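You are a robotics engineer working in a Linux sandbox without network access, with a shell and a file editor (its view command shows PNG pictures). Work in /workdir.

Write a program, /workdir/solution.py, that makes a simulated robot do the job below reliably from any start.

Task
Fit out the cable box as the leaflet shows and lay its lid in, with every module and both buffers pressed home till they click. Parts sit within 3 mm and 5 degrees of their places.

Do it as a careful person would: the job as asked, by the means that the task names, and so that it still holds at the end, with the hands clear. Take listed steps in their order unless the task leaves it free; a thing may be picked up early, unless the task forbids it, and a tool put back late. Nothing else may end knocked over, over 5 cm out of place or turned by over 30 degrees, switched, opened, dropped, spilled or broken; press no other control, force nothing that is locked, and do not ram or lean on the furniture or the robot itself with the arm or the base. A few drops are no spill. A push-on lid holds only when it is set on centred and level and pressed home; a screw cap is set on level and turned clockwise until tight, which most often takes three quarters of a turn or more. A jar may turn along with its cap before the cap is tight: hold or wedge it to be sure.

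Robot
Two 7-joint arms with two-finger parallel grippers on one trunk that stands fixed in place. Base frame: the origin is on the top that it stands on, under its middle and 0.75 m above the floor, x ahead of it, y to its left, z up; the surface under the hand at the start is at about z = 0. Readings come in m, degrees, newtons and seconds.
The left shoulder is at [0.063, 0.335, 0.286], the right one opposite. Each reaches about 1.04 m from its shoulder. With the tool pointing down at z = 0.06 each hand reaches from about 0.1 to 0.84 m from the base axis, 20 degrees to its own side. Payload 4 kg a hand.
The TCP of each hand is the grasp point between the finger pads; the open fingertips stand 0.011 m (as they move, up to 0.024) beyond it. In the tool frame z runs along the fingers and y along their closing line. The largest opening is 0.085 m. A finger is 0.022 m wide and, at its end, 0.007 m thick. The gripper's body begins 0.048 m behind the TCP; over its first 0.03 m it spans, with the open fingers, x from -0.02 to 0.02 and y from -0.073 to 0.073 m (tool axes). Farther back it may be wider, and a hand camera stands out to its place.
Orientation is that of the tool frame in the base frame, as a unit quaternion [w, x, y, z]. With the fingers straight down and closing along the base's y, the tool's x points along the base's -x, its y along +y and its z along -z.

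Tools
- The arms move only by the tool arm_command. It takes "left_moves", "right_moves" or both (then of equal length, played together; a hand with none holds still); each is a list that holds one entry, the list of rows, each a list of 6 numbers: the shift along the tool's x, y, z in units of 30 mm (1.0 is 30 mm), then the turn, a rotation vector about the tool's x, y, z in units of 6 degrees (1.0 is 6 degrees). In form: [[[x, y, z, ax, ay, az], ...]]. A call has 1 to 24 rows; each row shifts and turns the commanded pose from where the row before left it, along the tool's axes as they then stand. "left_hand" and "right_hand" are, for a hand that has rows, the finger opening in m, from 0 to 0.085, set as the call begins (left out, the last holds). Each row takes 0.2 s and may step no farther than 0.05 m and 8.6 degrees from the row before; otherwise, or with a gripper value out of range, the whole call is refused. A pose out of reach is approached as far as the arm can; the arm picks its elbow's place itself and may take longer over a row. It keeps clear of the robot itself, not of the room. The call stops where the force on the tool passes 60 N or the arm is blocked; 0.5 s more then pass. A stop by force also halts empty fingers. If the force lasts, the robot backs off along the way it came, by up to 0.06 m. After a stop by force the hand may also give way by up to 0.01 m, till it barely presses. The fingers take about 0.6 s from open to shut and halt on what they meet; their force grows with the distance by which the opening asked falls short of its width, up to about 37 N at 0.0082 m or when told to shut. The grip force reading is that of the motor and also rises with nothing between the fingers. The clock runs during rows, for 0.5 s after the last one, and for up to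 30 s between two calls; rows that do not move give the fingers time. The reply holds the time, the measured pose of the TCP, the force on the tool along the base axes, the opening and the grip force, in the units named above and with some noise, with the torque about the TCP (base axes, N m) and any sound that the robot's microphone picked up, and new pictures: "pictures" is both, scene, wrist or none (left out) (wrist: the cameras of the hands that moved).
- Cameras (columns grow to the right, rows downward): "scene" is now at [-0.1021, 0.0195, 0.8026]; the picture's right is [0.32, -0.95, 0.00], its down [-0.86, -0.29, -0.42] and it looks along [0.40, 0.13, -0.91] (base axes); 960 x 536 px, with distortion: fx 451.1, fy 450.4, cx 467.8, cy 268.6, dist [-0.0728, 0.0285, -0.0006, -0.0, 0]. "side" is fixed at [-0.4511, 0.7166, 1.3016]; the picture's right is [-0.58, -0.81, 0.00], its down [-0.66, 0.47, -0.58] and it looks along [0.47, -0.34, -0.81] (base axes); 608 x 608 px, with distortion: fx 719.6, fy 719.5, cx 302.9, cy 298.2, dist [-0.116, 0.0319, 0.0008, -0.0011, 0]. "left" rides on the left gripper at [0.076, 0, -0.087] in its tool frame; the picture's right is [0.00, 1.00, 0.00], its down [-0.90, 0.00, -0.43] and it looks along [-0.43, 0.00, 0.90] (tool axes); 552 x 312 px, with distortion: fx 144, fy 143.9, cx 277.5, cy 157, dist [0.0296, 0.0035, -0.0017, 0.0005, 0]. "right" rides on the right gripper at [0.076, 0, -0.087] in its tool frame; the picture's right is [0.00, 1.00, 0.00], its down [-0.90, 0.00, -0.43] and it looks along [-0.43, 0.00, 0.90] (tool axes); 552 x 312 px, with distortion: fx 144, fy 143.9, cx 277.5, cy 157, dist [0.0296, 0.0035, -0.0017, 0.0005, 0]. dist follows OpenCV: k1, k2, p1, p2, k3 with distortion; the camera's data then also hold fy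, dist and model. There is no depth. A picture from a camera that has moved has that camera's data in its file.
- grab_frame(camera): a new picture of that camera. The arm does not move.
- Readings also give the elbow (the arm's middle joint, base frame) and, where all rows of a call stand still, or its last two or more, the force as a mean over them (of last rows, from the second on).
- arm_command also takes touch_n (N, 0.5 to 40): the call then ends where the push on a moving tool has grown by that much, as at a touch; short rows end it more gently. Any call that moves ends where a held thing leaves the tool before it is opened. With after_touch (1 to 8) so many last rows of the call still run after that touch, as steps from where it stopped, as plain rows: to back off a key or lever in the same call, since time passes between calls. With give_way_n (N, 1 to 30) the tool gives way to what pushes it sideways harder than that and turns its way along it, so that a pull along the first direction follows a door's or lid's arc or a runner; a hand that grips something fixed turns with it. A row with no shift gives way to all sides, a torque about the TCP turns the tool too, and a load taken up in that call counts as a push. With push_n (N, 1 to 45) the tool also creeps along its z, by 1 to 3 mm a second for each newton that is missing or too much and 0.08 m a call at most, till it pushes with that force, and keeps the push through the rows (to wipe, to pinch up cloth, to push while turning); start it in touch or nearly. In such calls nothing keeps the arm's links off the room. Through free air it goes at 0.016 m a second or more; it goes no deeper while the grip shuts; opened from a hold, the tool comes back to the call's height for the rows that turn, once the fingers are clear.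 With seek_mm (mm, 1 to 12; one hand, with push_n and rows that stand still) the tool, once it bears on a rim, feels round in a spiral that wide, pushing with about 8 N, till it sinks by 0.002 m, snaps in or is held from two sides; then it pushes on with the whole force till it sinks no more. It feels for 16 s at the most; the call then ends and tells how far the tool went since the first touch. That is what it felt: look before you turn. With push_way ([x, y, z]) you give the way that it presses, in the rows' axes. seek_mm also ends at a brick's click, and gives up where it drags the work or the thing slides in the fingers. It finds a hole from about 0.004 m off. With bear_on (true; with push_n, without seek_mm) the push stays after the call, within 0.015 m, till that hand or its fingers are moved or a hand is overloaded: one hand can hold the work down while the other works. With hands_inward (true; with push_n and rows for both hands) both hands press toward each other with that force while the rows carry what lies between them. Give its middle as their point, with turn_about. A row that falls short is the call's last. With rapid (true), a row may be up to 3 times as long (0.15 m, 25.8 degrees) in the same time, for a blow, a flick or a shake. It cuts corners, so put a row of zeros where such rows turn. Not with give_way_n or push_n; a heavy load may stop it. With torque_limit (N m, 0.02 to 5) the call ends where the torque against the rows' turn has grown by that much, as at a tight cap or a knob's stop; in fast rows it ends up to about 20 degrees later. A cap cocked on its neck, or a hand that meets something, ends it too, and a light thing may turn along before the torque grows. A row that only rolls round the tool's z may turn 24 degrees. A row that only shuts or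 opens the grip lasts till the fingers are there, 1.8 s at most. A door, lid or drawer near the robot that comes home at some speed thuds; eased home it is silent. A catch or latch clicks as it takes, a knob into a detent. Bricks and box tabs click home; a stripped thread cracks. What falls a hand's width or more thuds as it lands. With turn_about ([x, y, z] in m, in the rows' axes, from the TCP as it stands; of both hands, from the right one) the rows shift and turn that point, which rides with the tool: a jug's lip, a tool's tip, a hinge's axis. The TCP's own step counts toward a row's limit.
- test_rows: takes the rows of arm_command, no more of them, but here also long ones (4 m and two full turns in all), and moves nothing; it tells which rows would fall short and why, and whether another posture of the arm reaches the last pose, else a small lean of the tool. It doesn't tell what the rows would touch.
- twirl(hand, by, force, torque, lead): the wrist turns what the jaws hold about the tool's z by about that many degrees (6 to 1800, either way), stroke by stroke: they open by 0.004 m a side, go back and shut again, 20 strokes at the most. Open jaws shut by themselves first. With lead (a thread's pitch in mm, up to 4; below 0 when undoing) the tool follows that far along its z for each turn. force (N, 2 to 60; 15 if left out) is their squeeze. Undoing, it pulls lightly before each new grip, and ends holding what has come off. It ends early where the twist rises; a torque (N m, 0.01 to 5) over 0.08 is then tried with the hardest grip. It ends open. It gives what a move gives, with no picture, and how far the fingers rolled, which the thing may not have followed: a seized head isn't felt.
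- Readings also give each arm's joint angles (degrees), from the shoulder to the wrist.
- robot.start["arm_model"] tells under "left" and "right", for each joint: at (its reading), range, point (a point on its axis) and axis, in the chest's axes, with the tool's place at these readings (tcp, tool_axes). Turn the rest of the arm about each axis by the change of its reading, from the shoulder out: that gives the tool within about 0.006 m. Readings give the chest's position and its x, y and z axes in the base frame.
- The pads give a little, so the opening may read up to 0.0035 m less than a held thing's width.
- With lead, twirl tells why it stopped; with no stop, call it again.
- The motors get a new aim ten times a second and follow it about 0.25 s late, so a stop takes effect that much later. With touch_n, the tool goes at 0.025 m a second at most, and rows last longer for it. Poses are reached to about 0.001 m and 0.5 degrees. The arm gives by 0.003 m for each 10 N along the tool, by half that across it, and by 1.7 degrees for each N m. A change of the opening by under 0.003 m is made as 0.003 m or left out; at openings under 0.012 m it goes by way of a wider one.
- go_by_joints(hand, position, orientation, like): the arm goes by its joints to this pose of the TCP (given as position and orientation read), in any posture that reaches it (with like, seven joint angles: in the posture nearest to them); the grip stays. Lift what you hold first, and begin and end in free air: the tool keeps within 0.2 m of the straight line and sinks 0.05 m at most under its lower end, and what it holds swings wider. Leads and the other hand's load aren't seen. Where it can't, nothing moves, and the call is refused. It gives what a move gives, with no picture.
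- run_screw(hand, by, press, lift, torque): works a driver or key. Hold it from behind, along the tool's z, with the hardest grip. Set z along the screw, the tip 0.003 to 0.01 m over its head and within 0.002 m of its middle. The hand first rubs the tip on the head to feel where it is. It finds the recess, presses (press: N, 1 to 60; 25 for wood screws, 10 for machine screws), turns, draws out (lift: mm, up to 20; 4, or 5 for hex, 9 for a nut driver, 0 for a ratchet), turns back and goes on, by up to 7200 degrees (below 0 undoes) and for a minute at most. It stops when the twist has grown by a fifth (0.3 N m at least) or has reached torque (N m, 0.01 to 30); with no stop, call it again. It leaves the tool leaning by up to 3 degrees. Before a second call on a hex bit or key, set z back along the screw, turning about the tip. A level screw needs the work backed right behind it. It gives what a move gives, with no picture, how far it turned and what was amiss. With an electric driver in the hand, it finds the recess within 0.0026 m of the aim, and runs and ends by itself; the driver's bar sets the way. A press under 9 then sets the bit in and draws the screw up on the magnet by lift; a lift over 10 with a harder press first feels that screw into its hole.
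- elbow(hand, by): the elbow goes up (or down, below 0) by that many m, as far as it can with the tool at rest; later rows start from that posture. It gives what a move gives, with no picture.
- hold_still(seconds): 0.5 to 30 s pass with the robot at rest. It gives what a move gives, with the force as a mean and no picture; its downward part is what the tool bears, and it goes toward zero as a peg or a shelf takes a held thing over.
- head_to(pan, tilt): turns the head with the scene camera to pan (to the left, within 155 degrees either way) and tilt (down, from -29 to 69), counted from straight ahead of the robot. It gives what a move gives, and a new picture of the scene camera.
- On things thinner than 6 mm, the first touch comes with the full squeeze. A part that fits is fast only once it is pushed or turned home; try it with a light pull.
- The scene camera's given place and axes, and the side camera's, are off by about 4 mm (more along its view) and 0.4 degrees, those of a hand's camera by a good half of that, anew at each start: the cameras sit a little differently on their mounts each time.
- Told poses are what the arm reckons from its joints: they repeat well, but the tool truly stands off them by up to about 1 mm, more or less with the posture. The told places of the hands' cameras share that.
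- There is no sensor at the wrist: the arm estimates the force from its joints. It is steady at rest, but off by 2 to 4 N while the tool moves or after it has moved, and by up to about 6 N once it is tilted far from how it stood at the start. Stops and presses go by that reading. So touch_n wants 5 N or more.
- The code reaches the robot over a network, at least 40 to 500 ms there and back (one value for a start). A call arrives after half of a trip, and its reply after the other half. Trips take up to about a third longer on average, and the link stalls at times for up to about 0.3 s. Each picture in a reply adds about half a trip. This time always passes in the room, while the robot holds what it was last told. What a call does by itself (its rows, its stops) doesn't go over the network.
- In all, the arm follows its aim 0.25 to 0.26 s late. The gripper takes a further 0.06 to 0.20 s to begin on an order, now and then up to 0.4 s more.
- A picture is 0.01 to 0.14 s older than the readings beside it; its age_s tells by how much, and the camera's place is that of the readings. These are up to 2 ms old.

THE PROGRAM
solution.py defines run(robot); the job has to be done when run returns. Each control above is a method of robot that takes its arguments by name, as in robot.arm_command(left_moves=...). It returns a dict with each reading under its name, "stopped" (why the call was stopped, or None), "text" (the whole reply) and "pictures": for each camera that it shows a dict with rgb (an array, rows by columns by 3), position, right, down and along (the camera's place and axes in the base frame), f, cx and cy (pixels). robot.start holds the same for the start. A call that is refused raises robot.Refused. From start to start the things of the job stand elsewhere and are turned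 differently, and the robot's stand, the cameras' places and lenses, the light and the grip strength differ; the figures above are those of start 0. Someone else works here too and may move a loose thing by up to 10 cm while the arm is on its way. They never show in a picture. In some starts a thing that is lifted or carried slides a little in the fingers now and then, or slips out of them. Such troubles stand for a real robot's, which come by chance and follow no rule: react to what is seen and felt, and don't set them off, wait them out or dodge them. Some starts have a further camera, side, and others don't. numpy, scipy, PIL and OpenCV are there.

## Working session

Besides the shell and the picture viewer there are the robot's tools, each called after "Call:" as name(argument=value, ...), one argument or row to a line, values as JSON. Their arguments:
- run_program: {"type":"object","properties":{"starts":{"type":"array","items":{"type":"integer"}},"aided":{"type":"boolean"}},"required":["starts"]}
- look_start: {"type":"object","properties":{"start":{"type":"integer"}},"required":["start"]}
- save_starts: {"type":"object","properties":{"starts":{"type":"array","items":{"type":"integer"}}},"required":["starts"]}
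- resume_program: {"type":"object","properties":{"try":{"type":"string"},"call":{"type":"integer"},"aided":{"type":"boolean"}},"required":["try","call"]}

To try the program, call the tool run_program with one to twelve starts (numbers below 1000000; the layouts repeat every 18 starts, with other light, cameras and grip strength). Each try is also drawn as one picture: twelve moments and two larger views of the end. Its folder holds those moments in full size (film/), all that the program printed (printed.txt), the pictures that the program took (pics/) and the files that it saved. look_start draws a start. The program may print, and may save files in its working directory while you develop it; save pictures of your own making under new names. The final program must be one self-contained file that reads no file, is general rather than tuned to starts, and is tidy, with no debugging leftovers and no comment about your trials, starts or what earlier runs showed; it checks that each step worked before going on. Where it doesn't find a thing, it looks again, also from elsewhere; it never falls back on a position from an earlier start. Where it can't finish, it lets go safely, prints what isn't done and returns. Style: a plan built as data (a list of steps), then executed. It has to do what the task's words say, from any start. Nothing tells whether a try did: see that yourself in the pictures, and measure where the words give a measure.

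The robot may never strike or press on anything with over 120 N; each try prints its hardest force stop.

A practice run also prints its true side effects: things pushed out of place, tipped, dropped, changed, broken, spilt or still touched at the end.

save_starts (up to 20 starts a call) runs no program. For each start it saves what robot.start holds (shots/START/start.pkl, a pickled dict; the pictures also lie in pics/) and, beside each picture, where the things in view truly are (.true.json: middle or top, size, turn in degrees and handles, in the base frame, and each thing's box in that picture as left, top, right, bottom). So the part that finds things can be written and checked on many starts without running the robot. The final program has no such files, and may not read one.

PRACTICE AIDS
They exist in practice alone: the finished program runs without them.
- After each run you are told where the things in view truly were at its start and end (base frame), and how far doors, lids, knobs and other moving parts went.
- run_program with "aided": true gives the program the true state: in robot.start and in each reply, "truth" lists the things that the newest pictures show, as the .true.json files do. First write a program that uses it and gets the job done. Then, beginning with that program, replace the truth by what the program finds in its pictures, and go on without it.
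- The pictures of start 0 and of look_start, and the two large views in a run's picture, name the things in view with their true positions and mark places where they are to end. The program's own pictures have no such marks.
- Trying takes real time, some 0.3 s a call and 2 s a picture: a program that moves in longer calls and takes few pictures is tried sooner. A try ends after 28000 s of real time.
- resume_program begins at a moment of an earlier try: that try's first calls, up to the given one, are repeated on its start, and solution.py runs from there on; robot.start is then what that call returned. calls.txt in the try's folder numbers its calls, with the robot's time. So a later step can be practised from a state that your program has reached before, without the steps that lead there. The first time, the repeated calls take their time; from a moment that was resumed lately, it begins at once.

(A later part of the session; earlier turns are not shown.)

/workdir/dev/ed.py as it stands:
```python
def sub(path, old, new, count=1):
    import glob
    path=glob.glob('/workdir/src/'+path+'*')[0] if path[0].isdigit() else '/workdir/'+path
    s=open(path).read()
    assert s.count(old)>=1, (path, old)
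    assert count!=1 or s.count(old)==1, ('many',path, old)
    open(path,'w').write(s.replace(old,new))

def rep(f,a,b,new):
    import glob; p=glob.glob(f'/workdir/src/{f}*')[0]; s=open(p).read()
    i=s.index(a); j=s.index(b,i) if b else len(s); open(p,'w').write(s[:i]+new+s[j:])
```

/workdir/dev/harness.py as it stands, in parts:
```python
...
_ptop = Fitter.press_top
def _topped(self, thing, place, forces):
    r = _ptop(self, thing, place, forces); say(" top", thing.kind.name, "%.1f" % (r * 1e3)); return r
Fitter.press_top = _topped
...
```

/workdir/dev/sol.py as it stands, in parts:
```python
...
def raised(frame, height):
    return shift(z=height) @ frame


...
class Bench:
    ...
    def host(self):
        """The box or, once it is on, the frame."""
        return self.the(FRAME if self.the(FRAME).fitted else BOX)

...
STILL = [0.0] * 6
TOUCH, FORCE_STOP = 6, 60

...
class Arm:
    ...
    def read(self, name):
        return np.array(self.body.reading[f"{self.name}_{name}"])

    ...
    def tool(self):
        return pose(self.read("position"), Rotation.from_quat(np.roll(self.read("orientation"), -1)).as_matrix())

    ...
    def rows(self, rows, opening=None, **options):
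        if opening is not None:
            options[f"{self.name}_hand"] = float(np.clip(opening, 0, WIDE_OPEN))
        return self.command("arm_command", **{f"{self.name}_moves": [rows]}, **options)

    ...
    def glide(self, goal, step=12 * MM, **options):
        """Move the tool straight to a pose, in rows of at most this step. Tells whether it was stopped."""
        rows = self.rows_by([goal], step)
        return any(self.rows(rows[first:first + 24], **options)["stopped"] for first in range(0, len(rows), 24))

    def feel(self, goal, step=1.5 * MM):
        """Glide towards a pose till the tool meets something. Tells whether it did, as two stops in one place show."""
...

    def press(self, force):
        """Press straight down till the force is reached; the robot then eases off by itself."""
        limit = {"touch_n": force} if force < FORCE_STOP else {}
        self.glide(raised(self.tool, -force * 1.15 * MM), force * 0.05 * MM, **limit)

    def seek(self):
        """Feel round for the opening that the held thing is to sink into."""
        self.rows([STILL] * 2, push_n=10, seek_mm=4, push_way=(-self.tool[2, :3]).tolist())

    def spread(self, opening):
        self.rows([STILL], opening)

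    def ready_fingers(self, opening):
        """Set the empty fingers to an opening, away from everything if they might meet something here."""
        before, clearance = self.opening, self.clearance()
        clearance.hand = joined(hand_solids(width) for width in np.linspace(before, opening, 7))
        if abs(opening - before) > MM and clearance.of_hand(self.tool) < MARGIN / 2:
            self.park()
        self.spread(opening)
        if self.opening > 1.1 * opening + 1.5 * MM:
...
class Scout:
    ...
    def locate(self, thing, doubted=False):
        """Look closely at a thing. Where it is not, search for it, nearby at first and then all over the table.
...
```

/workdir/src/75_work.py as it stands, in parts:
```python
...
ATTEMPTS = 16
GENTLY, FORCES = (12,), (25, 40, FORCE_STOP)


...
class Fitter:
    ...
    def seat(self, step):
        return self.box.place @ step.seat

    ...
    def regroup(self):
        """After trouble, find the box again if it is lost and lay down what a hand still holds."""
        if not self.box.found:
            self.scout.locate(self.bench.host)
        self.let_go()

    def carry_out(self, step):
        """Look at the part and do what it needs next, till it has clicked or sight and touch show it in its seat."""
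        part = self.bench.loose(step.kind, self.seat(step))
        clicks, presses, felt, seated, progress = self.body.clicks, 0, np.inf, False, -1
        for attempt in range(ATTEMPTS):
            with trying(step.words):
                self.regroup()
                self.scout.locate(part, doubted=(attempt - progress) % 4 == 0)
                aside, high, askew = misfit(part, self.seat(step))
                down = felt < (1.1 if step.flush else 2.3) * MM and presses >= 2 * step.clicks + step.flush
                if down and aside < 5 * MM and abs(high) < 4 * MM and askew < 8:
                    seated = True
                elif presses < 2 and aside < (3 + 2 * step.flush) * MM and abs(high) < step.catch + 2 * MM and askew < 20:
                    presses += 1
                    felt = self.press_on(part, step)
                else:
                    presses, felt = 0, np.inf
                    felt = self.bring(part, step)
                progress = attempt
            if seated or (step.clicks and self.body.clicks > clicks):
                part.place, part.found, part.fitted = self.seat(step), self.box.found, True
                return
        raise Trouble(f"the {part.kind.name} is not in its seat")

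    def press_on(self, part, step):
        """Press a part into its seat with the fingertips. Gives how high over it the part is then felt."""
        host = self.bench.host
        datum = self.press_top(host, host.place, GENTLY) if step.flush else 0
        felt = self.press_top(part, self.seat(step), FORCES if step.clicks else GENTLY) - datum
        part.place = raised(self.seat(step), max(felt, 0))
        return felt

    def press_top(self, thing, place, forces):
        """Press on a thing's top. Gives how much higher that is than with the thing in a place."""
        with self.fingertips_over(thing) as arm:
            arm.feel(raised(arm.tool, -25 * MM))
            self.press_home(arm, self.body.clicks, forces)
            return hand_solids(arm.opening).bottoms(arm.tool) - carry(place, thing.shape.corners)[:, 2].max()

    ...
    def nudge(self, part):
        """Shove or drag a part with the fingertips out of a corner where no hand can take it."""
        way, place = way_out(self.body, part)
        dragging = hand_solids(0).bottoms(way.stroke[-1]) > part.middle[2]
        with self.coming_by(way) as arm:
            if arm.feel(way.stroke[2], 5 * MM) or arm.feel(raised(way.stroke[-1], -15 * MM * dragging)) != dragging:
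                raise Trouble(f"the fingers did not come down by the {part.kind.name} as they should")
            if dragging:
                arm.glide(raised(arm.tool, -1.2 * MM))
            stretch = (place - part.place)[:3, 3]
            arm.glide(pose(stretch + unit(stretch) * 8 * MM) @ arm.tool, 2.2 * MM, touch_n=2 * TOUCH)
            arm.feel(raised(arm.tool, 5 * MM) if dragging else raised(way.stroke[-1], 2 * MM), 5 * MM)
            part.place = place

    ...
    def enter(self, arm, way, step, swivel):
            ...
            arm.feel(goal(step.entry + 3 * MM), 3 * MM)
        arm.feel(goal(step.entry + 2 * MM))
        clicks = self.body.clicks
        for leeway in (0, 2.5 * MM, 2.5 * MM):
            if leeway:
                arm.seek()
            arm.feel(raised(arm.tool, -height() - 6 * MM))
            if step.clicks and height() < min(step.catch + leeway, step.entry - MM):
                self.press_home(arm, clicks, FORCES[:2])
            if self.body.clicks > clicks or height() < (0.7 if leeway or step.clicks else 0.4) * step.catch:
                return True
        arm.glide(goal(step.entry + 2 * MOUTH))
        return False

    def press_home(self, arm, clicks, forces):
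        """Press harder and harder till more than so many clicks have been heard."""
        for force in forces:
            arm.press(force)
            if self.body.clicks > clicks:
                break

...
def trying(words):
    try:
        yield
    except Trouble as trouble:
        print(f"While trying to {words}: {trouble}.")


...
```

```bash
cd /workdir && cat > dev/ev.sh <<'E'
#!/bin/bash
# ev.sh run from to [width]: events only
grep -n "^ note\|^PRINT\|^ move \|^ wayout\|^ hold\|^ misfit\|^ entered\|^STEP\|^ top\|^ boxshift\|heard" /workdir/runs/$1/log.txt | awk -F: -v a=$2 -v b=$3 '$1>=a && $1<=b' | sed -e "s/ q \[[^]]*\]//" -e "s/'//g" -e 's/shown \([0-9]*\) /n\1 /' -e 's/| yaw //g' -e 's/ tilt / /g' -e 's/ score 0.00//' -e 's/While trying to [^:]*://' -e 's/ stopped.*//' -e 's/ cpu.*}//' | cut -c1-${4:-130}
E
chmod +x dev/ev.sh; grep -n STEP runs/037_start90/log.txt | tail -2; dev/ev.sh 037_start90 $(grep -n "STEP slide a grommet into the left" runs/037_start90/log.txt | cut -d: -f1) 9999 | head -60
```

```text
352:STEP click the data module into bay 5 call 217
406:STEP slide a grommet into the left notch call 251
406:STEP slide a grommet into the left notch call 251
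418: note grommet (368.7 629.5 -1.0 -154.2 0.0) sup 0.78 n130 score 0.60 ok
419: move grommet left SEAT take 0.7 (365.0 637.2 35.8 -64.2 30.0) op32 give 1.0 (206.3 279.2 63.8 -180.6 30.0) op24 0.4s
426: note grommet (369.7 626.7 -1.0 -155.0 0.0) sup 0.94 n30 ok
438: note grommet (228.3 278.7 114.4 -90.6 0.1) sup 0.77 n56 ok
439: hold [0.1 0.  0. ] [0. 0. 0.]
440: note box (194.3 120.8 -1.0 -90.3 0.0) sup 0.74 n233 ok
444: note grommet (195.4 278.9 63.1 -90.2 0.1) sup 0.72 n56 ok
445: hold [0.1 0.1 0. ] [-0.  -0.   0.1]
446: note box (193.9 121.1 -1.0 -90.5 0.0) sup 0.79 n276 ok
451: entered True [-0.4 -1.   0.1]
455: misfit grommet aside 1.1 high 0.1 askew 0.3
458: note box (194.1 121.0 -1.0 -90.4 0.0) sup 0.75 n236 ok
469: note box (195.1 120.5 -1.0 -90.5 0.0) sup 0.67 n703 ok
470: note grommet (197.7 279.0 27.0 -89.9 0.0) sup 0.36 n132 score 0.35 REJECTED
496: note box (195.7 120.5 -1.0 -90.5 0.0) sup 0.58 n1999 ok
505: note grommet (-8.8 311.0 1.0 17.7 2.7) sup 0.72 n111 score 0.56 ok
513: note grommet (-8.6 310.6 1.0 17.7 2.7) sup 0.73 n107 score 0.56 ok
514: move grommet left via (522.8 -155.1 -1.0 0.0 0.0) take 3.9 (-21.7 305.9 28.1 17.7 47.5) op47 give 3.6 (510.1 -155.1 26.7 0.0 
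526: note grommet (-8.9 312.3 1.0 17.7 2.7) sup 0.82 n32 ok
550: note grommet (523.1 -156.1 -1.0 1.0 0.0) sup 0.75 n100 score 0.58 ok
551: move grommet right SEAT take 0.3 (523.1 -156.1 38.1 -89.0 0.0) op32 give 0.4 (197.2 279.0 66.1 -180.5 0.0) op24 0.4s
561: note grommet (523.4 -156.5 -1.0 0.6 0.0) sup 0.85 n33 ok
574: note grommet (197.1 278.8 122.9 89.5 0.3) sup 0.60 n41 ok
575: hold [0.  0.4 0. ] [ 0.  -0.   0.1]
576: note box (195.6 121.2 -1.0 -90.5 0.0) sup 0.75 n250 ok
580: note grommet (197.5 280.2 63.3 89.6 0.5) sup 0.53 n41 ok
581: hold [-0.   0.5  0. ] [-0.   0.   0.1]
582: note box (195.0 120.8 -1.0 -90.5 0.0) sup 0.74 n422 ok
597: entered False [ 1.  -0.3 41.2]
600: note grommet (196.6 279.0 68.7 89.7 0.3) sup 0.53 n41 ok
601: hold [0.  0.2 0. ] [ 0.  -0.  -0.1]
602: note box (199.4 119.2 -1.0 -92.0 0.0) sup 0.89 n432 ok
606: note grommet (204.4 277.7 63.3 87.7 0.3) sup 0.54 n41 ok
607: hold [0.  0.4 0. ] [0. 0. 0.]
608: note box (199.4 118.9 -1.0 -91.8 0.0) sup 0.79 n423 ok
621: entered False [ 2.   0.5 38.3]
624: note grommet (205.1 276.1 65.5 87.9 0.4) sup 0.41 n41 ok
625: hold [0.  0.1 0. ] [0.  0.  0.1]
626: note box (199.3 118.9 -1.0 -91.8 0.0) sup 0.76 n429 ok
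630: note grommet (204.7 277.6 63.6 88.4 0.0) sup 0.48 n41 ok
631: hold [0.  0.5 0. ] [0.  0.  0.1]
632: note box (199.3 119.0 -1.0 -91.8 0.0) sup 0.81 n420 ok
644: entered False [ 1.6  0.5 42. ]
646:PRINT  the grommet does not go in.
660: note grommet (240.8 -109.1 -1.0 -226.0 0.0) sup 0.71 n143 score 0.58 ok
661: move grommet right SEAT take 0.8 (246.9 -103.1 35.8 -136.0 30.0) op32 give 1.0 (212.7 277.2 63.8 -181.8 30.0) op24 0.4s
667: note grommet (240.8 -109.4 -1.0 -225.8 0.0) sup 0.73 n38 ok
680: note grommet (203.7 277.3 122.9 -92.1 0.1) sup 0.72 n54 ok
681: hold [-0.   0.4  0. ] [0.  0.  0.1]
682: note box (199.2 118.6 -1.0 -91.9 0.0) sup 0.67 n430 ok
686: note grommet (205.4 277.3 62.7 -91.6 0.2) sup 0.42 n54 ok
687: hold [0.  0.4 0. ] [-0.   0.   0.1]
688: note box (198.6 118.9 -1.0 -92.0 0.0) sup 0.68 n273 ok
700: entered False [ 0.3  0.4 42. ]
703: note grommet (204.1 277.1 68.6 -91.7 0.2) sup 0.44 n54 ok
704: hold [0.  0.3 0. ] [0. 0. 0.]
705: note box (200.3 119.1 -1.0 -92.6 0.0) sup 0.56 n261 ok
709: note grommet (206.7 277.0 63.4 -92.7 0.2) sup 0.41 n54 ok
710: hold [0.  0.4 0. ] [-0.   0.   0.1]
```

```bash
cd /workdir/dev && cat > e6.py <<'E'
from ed import sub, rep
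rep('55','    def press(self, force)','    def seek(self)','''    def press(self, force):
        """Press straight down till the force is reached; the robot then eases off by itself."""
        self.glide(raised(self.tool, -force * 1.15 * MM), force * 0.05 * MM, touch_n=force)

    def bear_down(self):
        """Press down till a click is heard or the force is as high as it may be, then ease off.
        The push grows by small steps and gives way sideways, which keeps the part from jamming."""
        def row(way):
            return np.append(way @ self.tool[:3, :3] / (30 * MM), STILL[3:]).tolist()

        clicks, slack, ways = self.body.clicks, self.read("ft_force"), []
        while self.body.clicks <= clicks and len(ways) < 25 and np.linalg.norm(self.read("ft_force")) < HARDEST:
            x, y, z = self.read("ft_force") - slack
            ways.append(np.array([x / 4, y / 4, min(z / 6 - 6, -1.6)]) * MM)
            if self.rows([row(ways[-1])])["stopped"]:
                return
        self.rows([row(-np.sum(ways, 0) / 5)] * 5)

''')
sub('55','TOUCH, FORCE_STOP = 6, 60','TOUCH, GENTLE, FIRM, HARDEST = 6, 12, (25, 40), 56')
sub('75','GENTLY, FORCES = (12,), (25, 40, FORCE_STOP)\n','')
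sub('75','''        """Look at the part and do what it needs next, till it has clicked or sight and touch show it in its seat."""''','''        """Look at the part and do what it needs next, till it has clicked or sight and touch show it in its seat.
        A black part hardly shows in the dark box, so there it is followed by touch alone."""''')
sub('75','''        for attempt in range(ATTEMPTS):
            with trying(step.words):
                self.regroup()
                self.scout.locate(part, doubted=(attempt - progress) % 4 == 0)
''','''        black = step.kind.colour == "black"
        for attempt in range(ATTEMPTS):
            with trying(step.words):
                self.regroup()
                if not (black and -3 * MM < felt < step.catch):
                    self.scout.locate(part, doubted=(attempt - progress) % 4 == 0)
''')
sub('75','presses >= 2 * step.clicks + step.flush','presses >= max(2 * step.clicks, step.flush, black)')
rep('75','        datum = self.press_top(host','        part.place = raised(self.seat(step), max','''        datum = self.press_top(host, host.place) if step.flush else 0
        felt = self.press_top(part, self.seat(step), hard=step.clicks) - datum
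''')
sub('75','def press_top(self, thing, place, forces):','def press_top(self, thing, place, hard=False):')
sub('75','''            arm.feel(raised(arm.tool, -25 * MM))
            self.press_home(arm, self.body.clicks, forces)
''','''            if arm.feel(raised(arm.tool, -25 * MM)):
                if hard:
                    arm.bear_down()
                arm.press(GENTLE)
''')
sub('75','self.press_home(arm, clicks, FORCES[:2])','self.press_home(arm, clicks)')
sub('75','def press_home(self, arm, clicks, forces):','def press_home(self, arm, clicks):')
sub('75','for force in forces:','for force in FIRM:')
s=open('../src/75_work.py').read().replace('touch_n=2 * TOUCH','touch_n=GENTLE'); open('../src/75_work.py','w').write(s)
s=open('harness.py').read().replace('''def _topped(self, thing, place, forces):
    r = _ptop(self, thing, place, forces)''','''def _topped(self, thing, place, hard=False):
    r = _ptop(self, thing, place, hard)'''); open('harness.py','w').write(s)
E
python e6.py; cd ..; dev/ev.sh 037_start92 $(grep -n "STEP set the frame" runs/037_start92/log.txt | cut -d: -f1) 9999 | head -40
```

```text
546:STEP set the frame on the box call 332
553: note frame (289.5 39.8 -0.2 -41.7 0.0) sup 0.88 n1275 score 0.70 ok
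554: move frame left SEAT take 0.2 (330.2 85.5 27.8 -221.7 0.0) op38 give 0.1 (360.5 -182.6 70.8 -219.5 0.0) op38 0.3s
563: note frame (289.0 40.0 -0.2 -41.7 0.0) sup 0.83 n318 ok
578: note frame (321.6 -229.1 117.4 -39.6 1.6) sup 0.83 n545 ok
579: hold [-0.  -0.3  6.3] [1.7 0.1 0. ]
580: note box (321.9 -229.6 -0.2 -39.7 0.0) sup 0.81 n283 ok
588: note frame (322.5 -229.5 62.9 -39.5 0.3) sup 0.86 n565 ok
589: hold [-0.1 -0.4  6.4] [ 1.8 -0.   0. ]
590: note box (321.6 -229.6 -0.2 -39.7 0.0) sup 0.82 n280 ok
594: entered True [ 0.7  0.4 -2.8]
598: misfit frame aside 0.9 high -2.8 askew 1.1
601: note box (315.6 -232.8 -0.2 -39.6 0.0) sup 0.60 n223 ok
608: note box (313.5 -235.8 -0.2 -39.8 0.0) sup 0.34 n182 REJECTED
609:PRINT  the box is not where it was.
635: note box (327.5 -223.3 -0.2 -39.1 0.0) sup 0.33 n2380 score 0.27 REJECTED
642: note box (324.7 -222.0 -0.2 -39.7 0.0) sup 0.44 n865 score 0.31 REJECTED
701: note box (333.2 -214.4 -0.2 -217.2 0.0) sup 0.29 n2349 score 0.23 REJECTED
710: note box (334.1 -215.3 -0.2 -219.6 0.0) sup 0.29 n1170 score 0.28 REJECTED
770: note box (331.3 -227.5 -0.2 -219.7 0.0) sup 0.24 n2447 score 0.20 REJECTED
779: note box (336.0 -218.9 -0.2 -219.5 0.0) sup 0.32 n1188 score 0.26 REJECTED
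780:PRINT  the box is not to be found.
806: note box (332.5 -224.9 -0.2 -39.7 0.0) sup 0.33 n2689 score 0.27 REJECTED
813: note box (327.3 -223.0 -0.2 -39.7 0.0) sup 0.34 n755 score 0.26 REJECTED
874: note box (322.4 -217.2 -0.2 -40.1 0.0) sup 0.30 n2508 score 0.25 REJECTED
883: note box (323.2 -220.4 -0.2 -39.9 0.0) sup 0.38 n734 score 0.33 REJECTED
943: note box (322.8 -220.6 -0.2 -219.5 0.0) sup 0.23 n2417 score 0.20 REJECTED
952: note box (322.7 -219.9 -0.2 -219.9 0.0) sup 0.31 n793 score 0.25 REJECTED
953:PRINT  the box is not to be found.
979: note box (334.1 -214.9 -0.2 -220.4 0.0) sup 0.31 n2622 score 0.25 REJECTED
986: note box (335.9 -212.9 -0.2 -218.4 0.0) sup 0.31 n1055 score 0.27 REJECTED
1047: note box (328.1 -221.8 -0.2 -40.0 0.0) sup 0.32 n2486 score 0.26 REJECTED
1056: note box (322.3 -219.7 -0.2 -39.8 0.0) sup 0.37 n734 score 0.32 REJECTED
1116: note box (325.4 -223.2 -0.2 -219.2 0.0) sup 0.24 n2408 score 0.20 REJECTED
1125: note box (322.1 -219.2 -0.2 -219.8 0.0) sup 0.22 n949 score 0.20 REJECTED
1126:PRINT  the box is not to be found.
1152: note box (327.5 -222.9 -0.2 -39.1 0.0) sup 0.33 n2313 score 0.28 REJECTED
1159: note box (329.0 -221.5 -0.2 -39.5 0.0) sup 0.39 n794 score 0.29 REJECTED
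1220: note box (332.2 -225.2 -0.2 -40.1 0.0) sup 0.31 n2537 score 0.26 REJECTED
1229: note box (331.9 -227.9 -0.2 -39.9 0.0) sup 0.36 n772 score 0.32 REJECTED
```

```bash
cd /workdir && ls && wc -l src/*
```

```text
dev
pics
runs
shots
solution.py
src
start0
   103 src/10_geometry.py
   107 src/20_solids.py
   230 src/25_shapes.py
   122 src/30_view.py
   133 src/35_fit.py
    62 src/40_chain.py
   109 src/45_planner.py
    50 src/50_leaflet.py
    98 src/52_bench.py
   219 src/55_arm.py
    84 src/60_survey.py
   285 src/62_search.py
   162 src/64_scout.py
   196 src/70_grasps.py
   309 src/75_work.py
    36 src/80_plan.py
  2305 total
```

```bash
cd /workdir && cat src/75_work* src/80_plan*
```

```text
# ---------------------------------------------------------------- handling the parts

ATTEMPTS = 16


@dataclass(eq=False)
class Step:
    """Fit a part to its seat in the box. It meets the box `entry` over the seat and has found its opening once it is
    below `catch`. Where there is a flat `ledge` so far behind the opening, the part's height is first felt on it.
    A part that is to lie `flush` is afterwards felt against the frame."""
    words: str
    kind: Kind
    seat: np.ndarray
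    entry: float
    catch: float
    clicks: bool = False
    ledge: float = 0.0
    flush: bool = False


class Fitter:
    """Carries out steps, and checks each before it goes on."""

    def __init__(self, body):
        self.body, self.bench, self.scout = body, body.bench, Scout(body)
        self.box, self.approved = self.bench.the(BOX), pose()

    def prepare(self):
        """Find all things, and the table's height by touch."""
        self.scout.take_stock()
        probe = Thing(BUFFER)
        for spot in free_spots(self.body, probe)[:5]:
            probe.place = pose(spot)
            with suppress(Trouble):
                with self.fingertips_over(probe) as arm:
                    self.bench.level(self.feel_table(arm))
                self.scout.calibrate()
                return
        raise Trouble("the table's height could not be felt")

    def seat(self, step):
        return self.box.place @ step.seat

    def make_room(self, steps):
        """Shift the open box a little if the hands cannot get at all these steps' seats where it stands."""
        origin = self.box.place
        if self.bench.host is not self.box or apart(origin, self.approved) < 2.5 * MM:
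            return
        for _ in range(3):
            take, place = box_shift(self.body, steps, origin)
            if take:
                with trying("shift the box"):
                    self.drag_box(take, place)
                self.scout.locate(self.box)
            if not take or apart(self.box.place, place) < 3 * MM:
                break
        self.approved = self.box.place

    def drag_box(self, way, place):
        with self.coming_by(way) as arm:
            self.grip(arm, way, self.box)
            try:
                arm.glide(raised(arm.tool, 3 * MM))
                for _ in range(2):
                    goal = way.poses(place)[-1]
                    arm.glide(raised(goal, arm.tool[2, 3] - goal[2, 3]), 3 * MM, touch_n=40)
                arm.glide(raised(arm.tool, -3 * MM))
            finally:
                arm.release(way.opening)
                self.bench.move(self.box, pose((*self.box.place[:2, 3], place[2, 3]), place[:3, :3]))

    def regroup(self):
        """After trouble, find the box again if it is lost and lay down what a hand still holds."""
        if not self.box.found:
            self.scout.locate(self.bench.host)
        self.let_go()

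    def carry_out(self, step):
        """Look at the part and do what it needs next, till it has clicked or sight and touch show it in its seat.
        A black part hardly shows in the dark box, so there it is followed by touch alone."""
        part = self.bench.loose(step.kind, self.seat(step))
        clicks, presses, felt, seated, progress = self.body.clicks, 0, np.inf, False, -1
        black = step.kind.colour == "black"
        for attempt in range(ATTEMPTS):
            with trying(step.words):
                self.regroup()
                if not (black and -3 * MM < felt < step.catch):
                    self.scout.locate(part, doubted=(attempt - progress) % 4 == 0)
                aside, high, askew = misfit(part, self.seat(step))
                down = felt < (1.1 if step.flush else 2.3) * MM and presses >= max(2 * step.clicks, step.flush, black)
                if down and aside < 5 * MM and abs(high) < 4 * MM and askew < 8:
                    seated = True
                elif presses < 2 and aside < (3 + 2 * step.flush) * MM and abs(high) < step.catch + 2 * MM and askew < 20:
                    presses += 1
                    felt = self.press_on(part, step)
                else:
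                    presses, felt = 0, np.inf
                    felt = self.bring(part, step)
                progress = attempt
            if seated or (step.clicks and self.body.clicks > clicks):
                part.place, part.found, part.fitted = self.seat(step), self.box.found, True
                return
        raise Trouble(f"the {part.kind.name} is not in its seat")

    def press_on(self, part, step):
        """Press a part into its seat with the fingertips. Gives how high over it the part is then felt."""
        host = self.bench.host
        datum = self.press_top(host, host.place) if step.flush else 0
        felt = self.press_top(part, self.seat(step), hard=step.clicks) - datum
        part.place = raised(self.seat(step), max(felt, 0))
        return felt

    def press_top(self, thing, place, hard=False):
        """Press on a thing's top. Gives how much higher that is than with the thing in a place."""
        with self.fingertips_over(thing) as arm:
            if arm.feel(raised(arm.tool, -25 * MM)):
                if hard:
                    arm.bear_down()
                arm.press(GENTLE)
            return hand_solids(arm.opening).bottoms(arm.tool) - carry(place, thing.shape.corners)[:, 2].max()

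    def bring(self, part, step):
        """Take a part to its seat or, where no one grasp leads there, to a stopover on the table.
        Gives how high over its seat it was felt to stop."""
        seat = self.seat(step)
        take, give, place = next_move(self.body, part, seat, step.entry)
        if not take:
            self.nudge(part)
            return np.inf
        with self.coming_by(take) as arm:
            self.grip(arm, take, part)
            self.lift(arm, take)
        if place is seat:
            return self.insert(give, step)
        self.lay_down(give, place)
        return np.inf

    def nudge(self, part):
        """Shove or drag a part with the fingertips out of a corner where no hand can take it."""
        way, place = way_out(self.body, part)
        dragging = hand_solids(0).bottoms(way.stroke[-1]) > part.middle[2]
        with self.coming_by(way) as arm:
            if arm.feel(way.stroke[2], 5 * MM) or arm.feel(raised(way.stroke[-1], -15 * MM * dragging)) != dragging:
                raise Trouble(f"the fingers did not come down by the {part.kind.name} as they should")
            if dragging:
                arm.glide(raised(arm.tool, -1.2 * MM))
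            stretch = (place - part.place)[:3, 3]
            arm.glide(pose(stretch + unit(stretch) * 8 * MM) @ arm.tool, 2.2 * MM, touch_n=GENTLE)
            arm.feel(raised(arm.tool, 5 * MM) if dragging else raised(way.stroke[-1], 2 * MM), 5 * MM)
            part.place = place

    @contextmanager
    def coming_by(self, way):
        """Bring the arm to an approach's hover, and draw it back from wherever the work has ended."""
        arm = way.arm
        try:
            if not arm.held:
                arm.ready_fingers(way.opening)
            arm.travel(way.posture)
            if not arm.reaches(way.stroke[2::2]):
                arm.failures += [way.stroke[-1]] * 3
                raise Trouble(f"the {arm.name} arm would fall short")
            try:
                yield arm
            finally:
                hover, _, mouth, _, _ = way.stroke
                if arm.tool[2, 3] < mouth[2, 3]:
                    arm.glide(raised(arm.tool, mouth[2, 3] - arm.tool[2, 3]), 6 * MM)
                arm.glide(hover)
        except Trouble:
            arm.failures.append(way.stroke[-1])
            raise

    @contextmanager
    def fingertips_over(self, part):
        ways = approaches(self.body.arms, part, part.place, part.shape.presses, laden=False).values()
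        if not ways:
            raise Trouble(f"no hand can press on the {part.kind.name}")
        way = min(ways, key=lambda way: way.cost + 0.3 * way.arm.parked)
        with self.coming_by(way) as arm:
            arm.feel(way.stroke[-1], 5 * MM)
            yield arm

    def feel_table(self, arm):
        """Lower the fingertips onto the table and give its height."""
        hand = hand_solids(arm.opening)
        met = arm.feel(raised(arm.tool, self.bench.height - 12 * MM - hand.bottoms(arm.tool)))
        height = hand.bottoms(arm.tool)
        if not met or height > self.bench.height + 10 * MM:
            raise Trouble("the fingers did not come down on the table")
        return height

    def grip(self, arm, way, part):
        """From the hover, look at the part once more, come down round it and close the fingers."""
        name, grasp = part.kind.name, way.grasp
        if not self.scout.refit(part, [arm.look()]):
            raise Trouble(f"the {name} is not where it was")
        hover, mouth, tool = way.poses(part.place)
        arm.glide(hover)
        blocked = arm.feel(mouth, 5 * MM)
        if not blocked and hand_solids(grasp.width).bottoms(tool) < self.bench.height + 2.5 * MM:
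            rise = self.feel_table(arm) - self.bench.height
            tool = raised(tool, rise)
            blocked = abs(rise) > 3 * MM or (not grasp.light and arm.glide(tool))
        elif not blocked:
            blocked = arm.feel(tool, 3 * MM)
        if blocked:
            raise Trouble(f"the fingers met something on their way round the {name}")
        arm.spread(grasp.width - grasp.squeeze)
        if abs(arm.opening - grasp.width) > min(4.5 * MM, grasp.squeeze / 2):
            arm.spread(way.opening)
            raise Trouble(f"the fingers did not close on the {name} as they should")
        arm.grasp = replace(grasp, tool=grasp.tool @ pose(within(tool, arm.tool[:3, 3]) * (1, 0, 1)))
        arm.held, arm.hold = part, inverse(arm.grasp.tool)

    def lift(self, arm, way):
        """Lift a small part clear, unless it drags something heavy along."""
        start, part = arm.tool, arm.held
        hover, mouth, _ = way.poses(part.place)
        if part.kind.colour and any(arm.glide(goal, 5 * MM, touch_n=GENTLE) for goal in (mouth, partway(mouth, hover, 0.2))):
            arm.feel(start, 5 * MM)
            arm.release(way.opening)
            raise Trouble(f"the {part.kind.name} is caught on something")

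    def lay_down(self, way, place):
        """Set the held part on the table; a grommet without pressing, since it would bend."""
        with self.coming_by(way) as arm:
            mouth, tool = way.poses(place)[1], place @ way.like @ inverse(arm.hold)
            if arm.feel(mouth, 5 * MM) and apart(arm.tool, mouth) > 4 * MM:
                raise Trouble(f"something is in the way of the {arm.held.kind.name}")
            arm.feel(raised(tool, 0.3 * MM if arm.held.kind is GROMMET else -6 * MM))
            self.bench.move(arm.held, raised(place, self.bench.height - arm.held.shape.solids.bottoms(place)))
            arm.release(way.opening)

    def insert(self, way, step):
        with self.coming_by(way) as arm:
            if not any(self.enter(arm, way, step, swivel) for swivel in (0, 5, 2)):
                raise Trouble(f"the {step.kind.name} does not go in")
            part = arm.held
            arm.release(way.opening)
        _, felt, _ = misfit(part, self.seat(step))
        self.scout.refit(self.bench.host, [arm.look()])
        part.place = self.seat(step)
        return felt

    def enter(self, arm, way, step, swivel):
        """Line the held part up over its seat by sight and let it down by feel. Tells whether it went in."""
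        def goal(over, behind=0.0):
            return self.seat(step) @ shift(0, behind, over) @ way.like @ inverse(arm.hold)

        def height():
            return arm.tool[2, 3] - goal(0)[2, 3]

        for _ in range(2):
            views = [arm.look()] + ([] if step.kind.colour else self.body.overview())
            self.scout.study_hold(arm, views, swivel)
            self.scout.watch_box(views)
            arm.feel(goal(step.entry + MOUTH), 5 * MM)
        if step.ledge:
            arm.feel(goal(step.entry + MOUTH, step.ledge), 3 * MM)
            if arm.feel(goal(0, step.ledge)):
                arm.hold = inverse(arm.tool) @ raised(arm.held.place, step.entry - height())
            arm.glide(raised(arm.tool, 3 * MM))
            arm.feel(goal(step.entry + 3 * MM), 3 * MM)
        arm.feel(goal(step.entry + 2 * MM))
        clicks = self.body.clicks
        for leeway in (0, 2.5 * MM, 2.5 * MM):
            if leeway:
                arm.seek()
            arm.feel(raised(arm.tool, -height() - 6 * MM))
            if step.clicks and height() < min(step.catch + leeway, step.entry - MM):
                self.press_home(arm, clicks)
            if self.body.clicks > clicks or height() < (0.7 if leeway or step.clicks else 0.4) * step.catch:
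                return True
        arm.glide(goal(step.entry + 2 * MOUTH))
        return False

    def press_home(self, arm, clicks):
        """Press harder and harder till more than so many clicks have been heard."""
        for force in FIRM:
            arm.press(force)
            if self.body.clicks > clicks:
                break

    def let_go(self):
        """Lay down at a free spot whatever a hand holds."""
        for arm in self.body.arms:
            spots = free_spots(self.body, arm.held) if arm.held else []
            for spot in spots:
                ways = [(way, place) for place in stopovers(arm.held, spot)
                        for way in approaches([arm], arm.held, place, [arm.grasp]).values()] if arm.held else []
                if ways:
                    with suppress(Trouble):
                        self.lay_down(*min(ways, key=lambda entry: entry[0].cost))


@contextmanager
def trying(words):
    try:
        yield
    except Trouble as trouble:
        print(f"While trying to {words}: {trouble}.")


def misfit(part, seat):
    """How far a part's middle lies beside and over its place in a seat, and by how much the part is turned."""
    x, y, z = within(seat, part.middle) - part.shape.middle
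    turns = min((twist(seat @ like, part.place) for like in part.shape.likes), key=np.linalg.norm)
    return np.hypot(x, y), z, np.linalg.norm(turns[:2] if part.kind is BUFFER else turns)
# ---------------------------------------------------------------- the plan, as the leaflet has it

THINGS = (BOX, FRAME, LID, SWITCH, CHARGER, HOLDER, SOCKET, SOCKET, GROMMET, GROMMET, DATA, BUFFER, BUFFER)

PLAN = [
    Step("click the switch into bay 1", SWITCH, shift(-0.110, 0.012, 0.008), 16 * MM, 13 * MM, clicks=True),
    Step("click a socket into bay 2", SOCKET, shift(-0.055, 0.012, 0.008), 16 * MM, 13 * MM, clicks=True),
    Step("click a socket into bay 3", SOCKET, shift(0.0, 0.012, 0.008), 16 * MM, 13 * MM, clicks=True),
    Step("click the charger into bay 4", CHARGER, shift(0.055, 0.012, 0.008), 16 * MM, 13 * MM, clicks=True),
    Step("click the data module into bay 5", DATA, shift(0.110, 0.012, 0.008), 16 * MM, 13 * MM, clicks=True),
    Step("slide a grommet into the left notch", GROMMET, shift(-0.1585, 0.0, 0.028), 30 * MM, 9 * MM),
    Step("slide a grommet into the right notch", GROMMET, shift(0.1585, 0.0, 0.028), 30 * MM, 9 * MM),
    Step("set the frame on the box", FRAME, shift(0.0, 0.0, 0.043), 15 * MM, 6 * MM),
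    Step("click a buffer into the left hole", BUFFER, shift(-0.130, -0.035, 0.043), 5.7 * MM, 3.5 * MM, clicks=True, ledge=5.5 * MM),
    Step("click a buffer into the right hole", BUFFER, shift(0.130, -0.035, 0.043), 5.7 * MM, 3.5 * MM, clicks=True, ledge=5.5 * MM),
    Step("lay the lid into the frame", LID, shift(0.0, 0.010, 0.061), 4 * MM, 3.2 * MM, flush=True),
]


def run(robot):
    fitter = Fitter(Body(robot, Bench(THINGS)))
    steps = list(PLAN)
    try:
        fitter.prepare()
        while steps:
            fitter.make_room(steps)
            fitter.carry_out(steps[0])
            print(f"Done: {steps.pop(0).words}.")
    except Trouble as trouble:
        print(f"Stopped: {trouble}.")
        for step in steps:
            print(f"Not done: {step.words}.")
    fitter.let_go()
    for arm in fitter.body.arms:
        with suppress(Trouble):
            arm.park()
```

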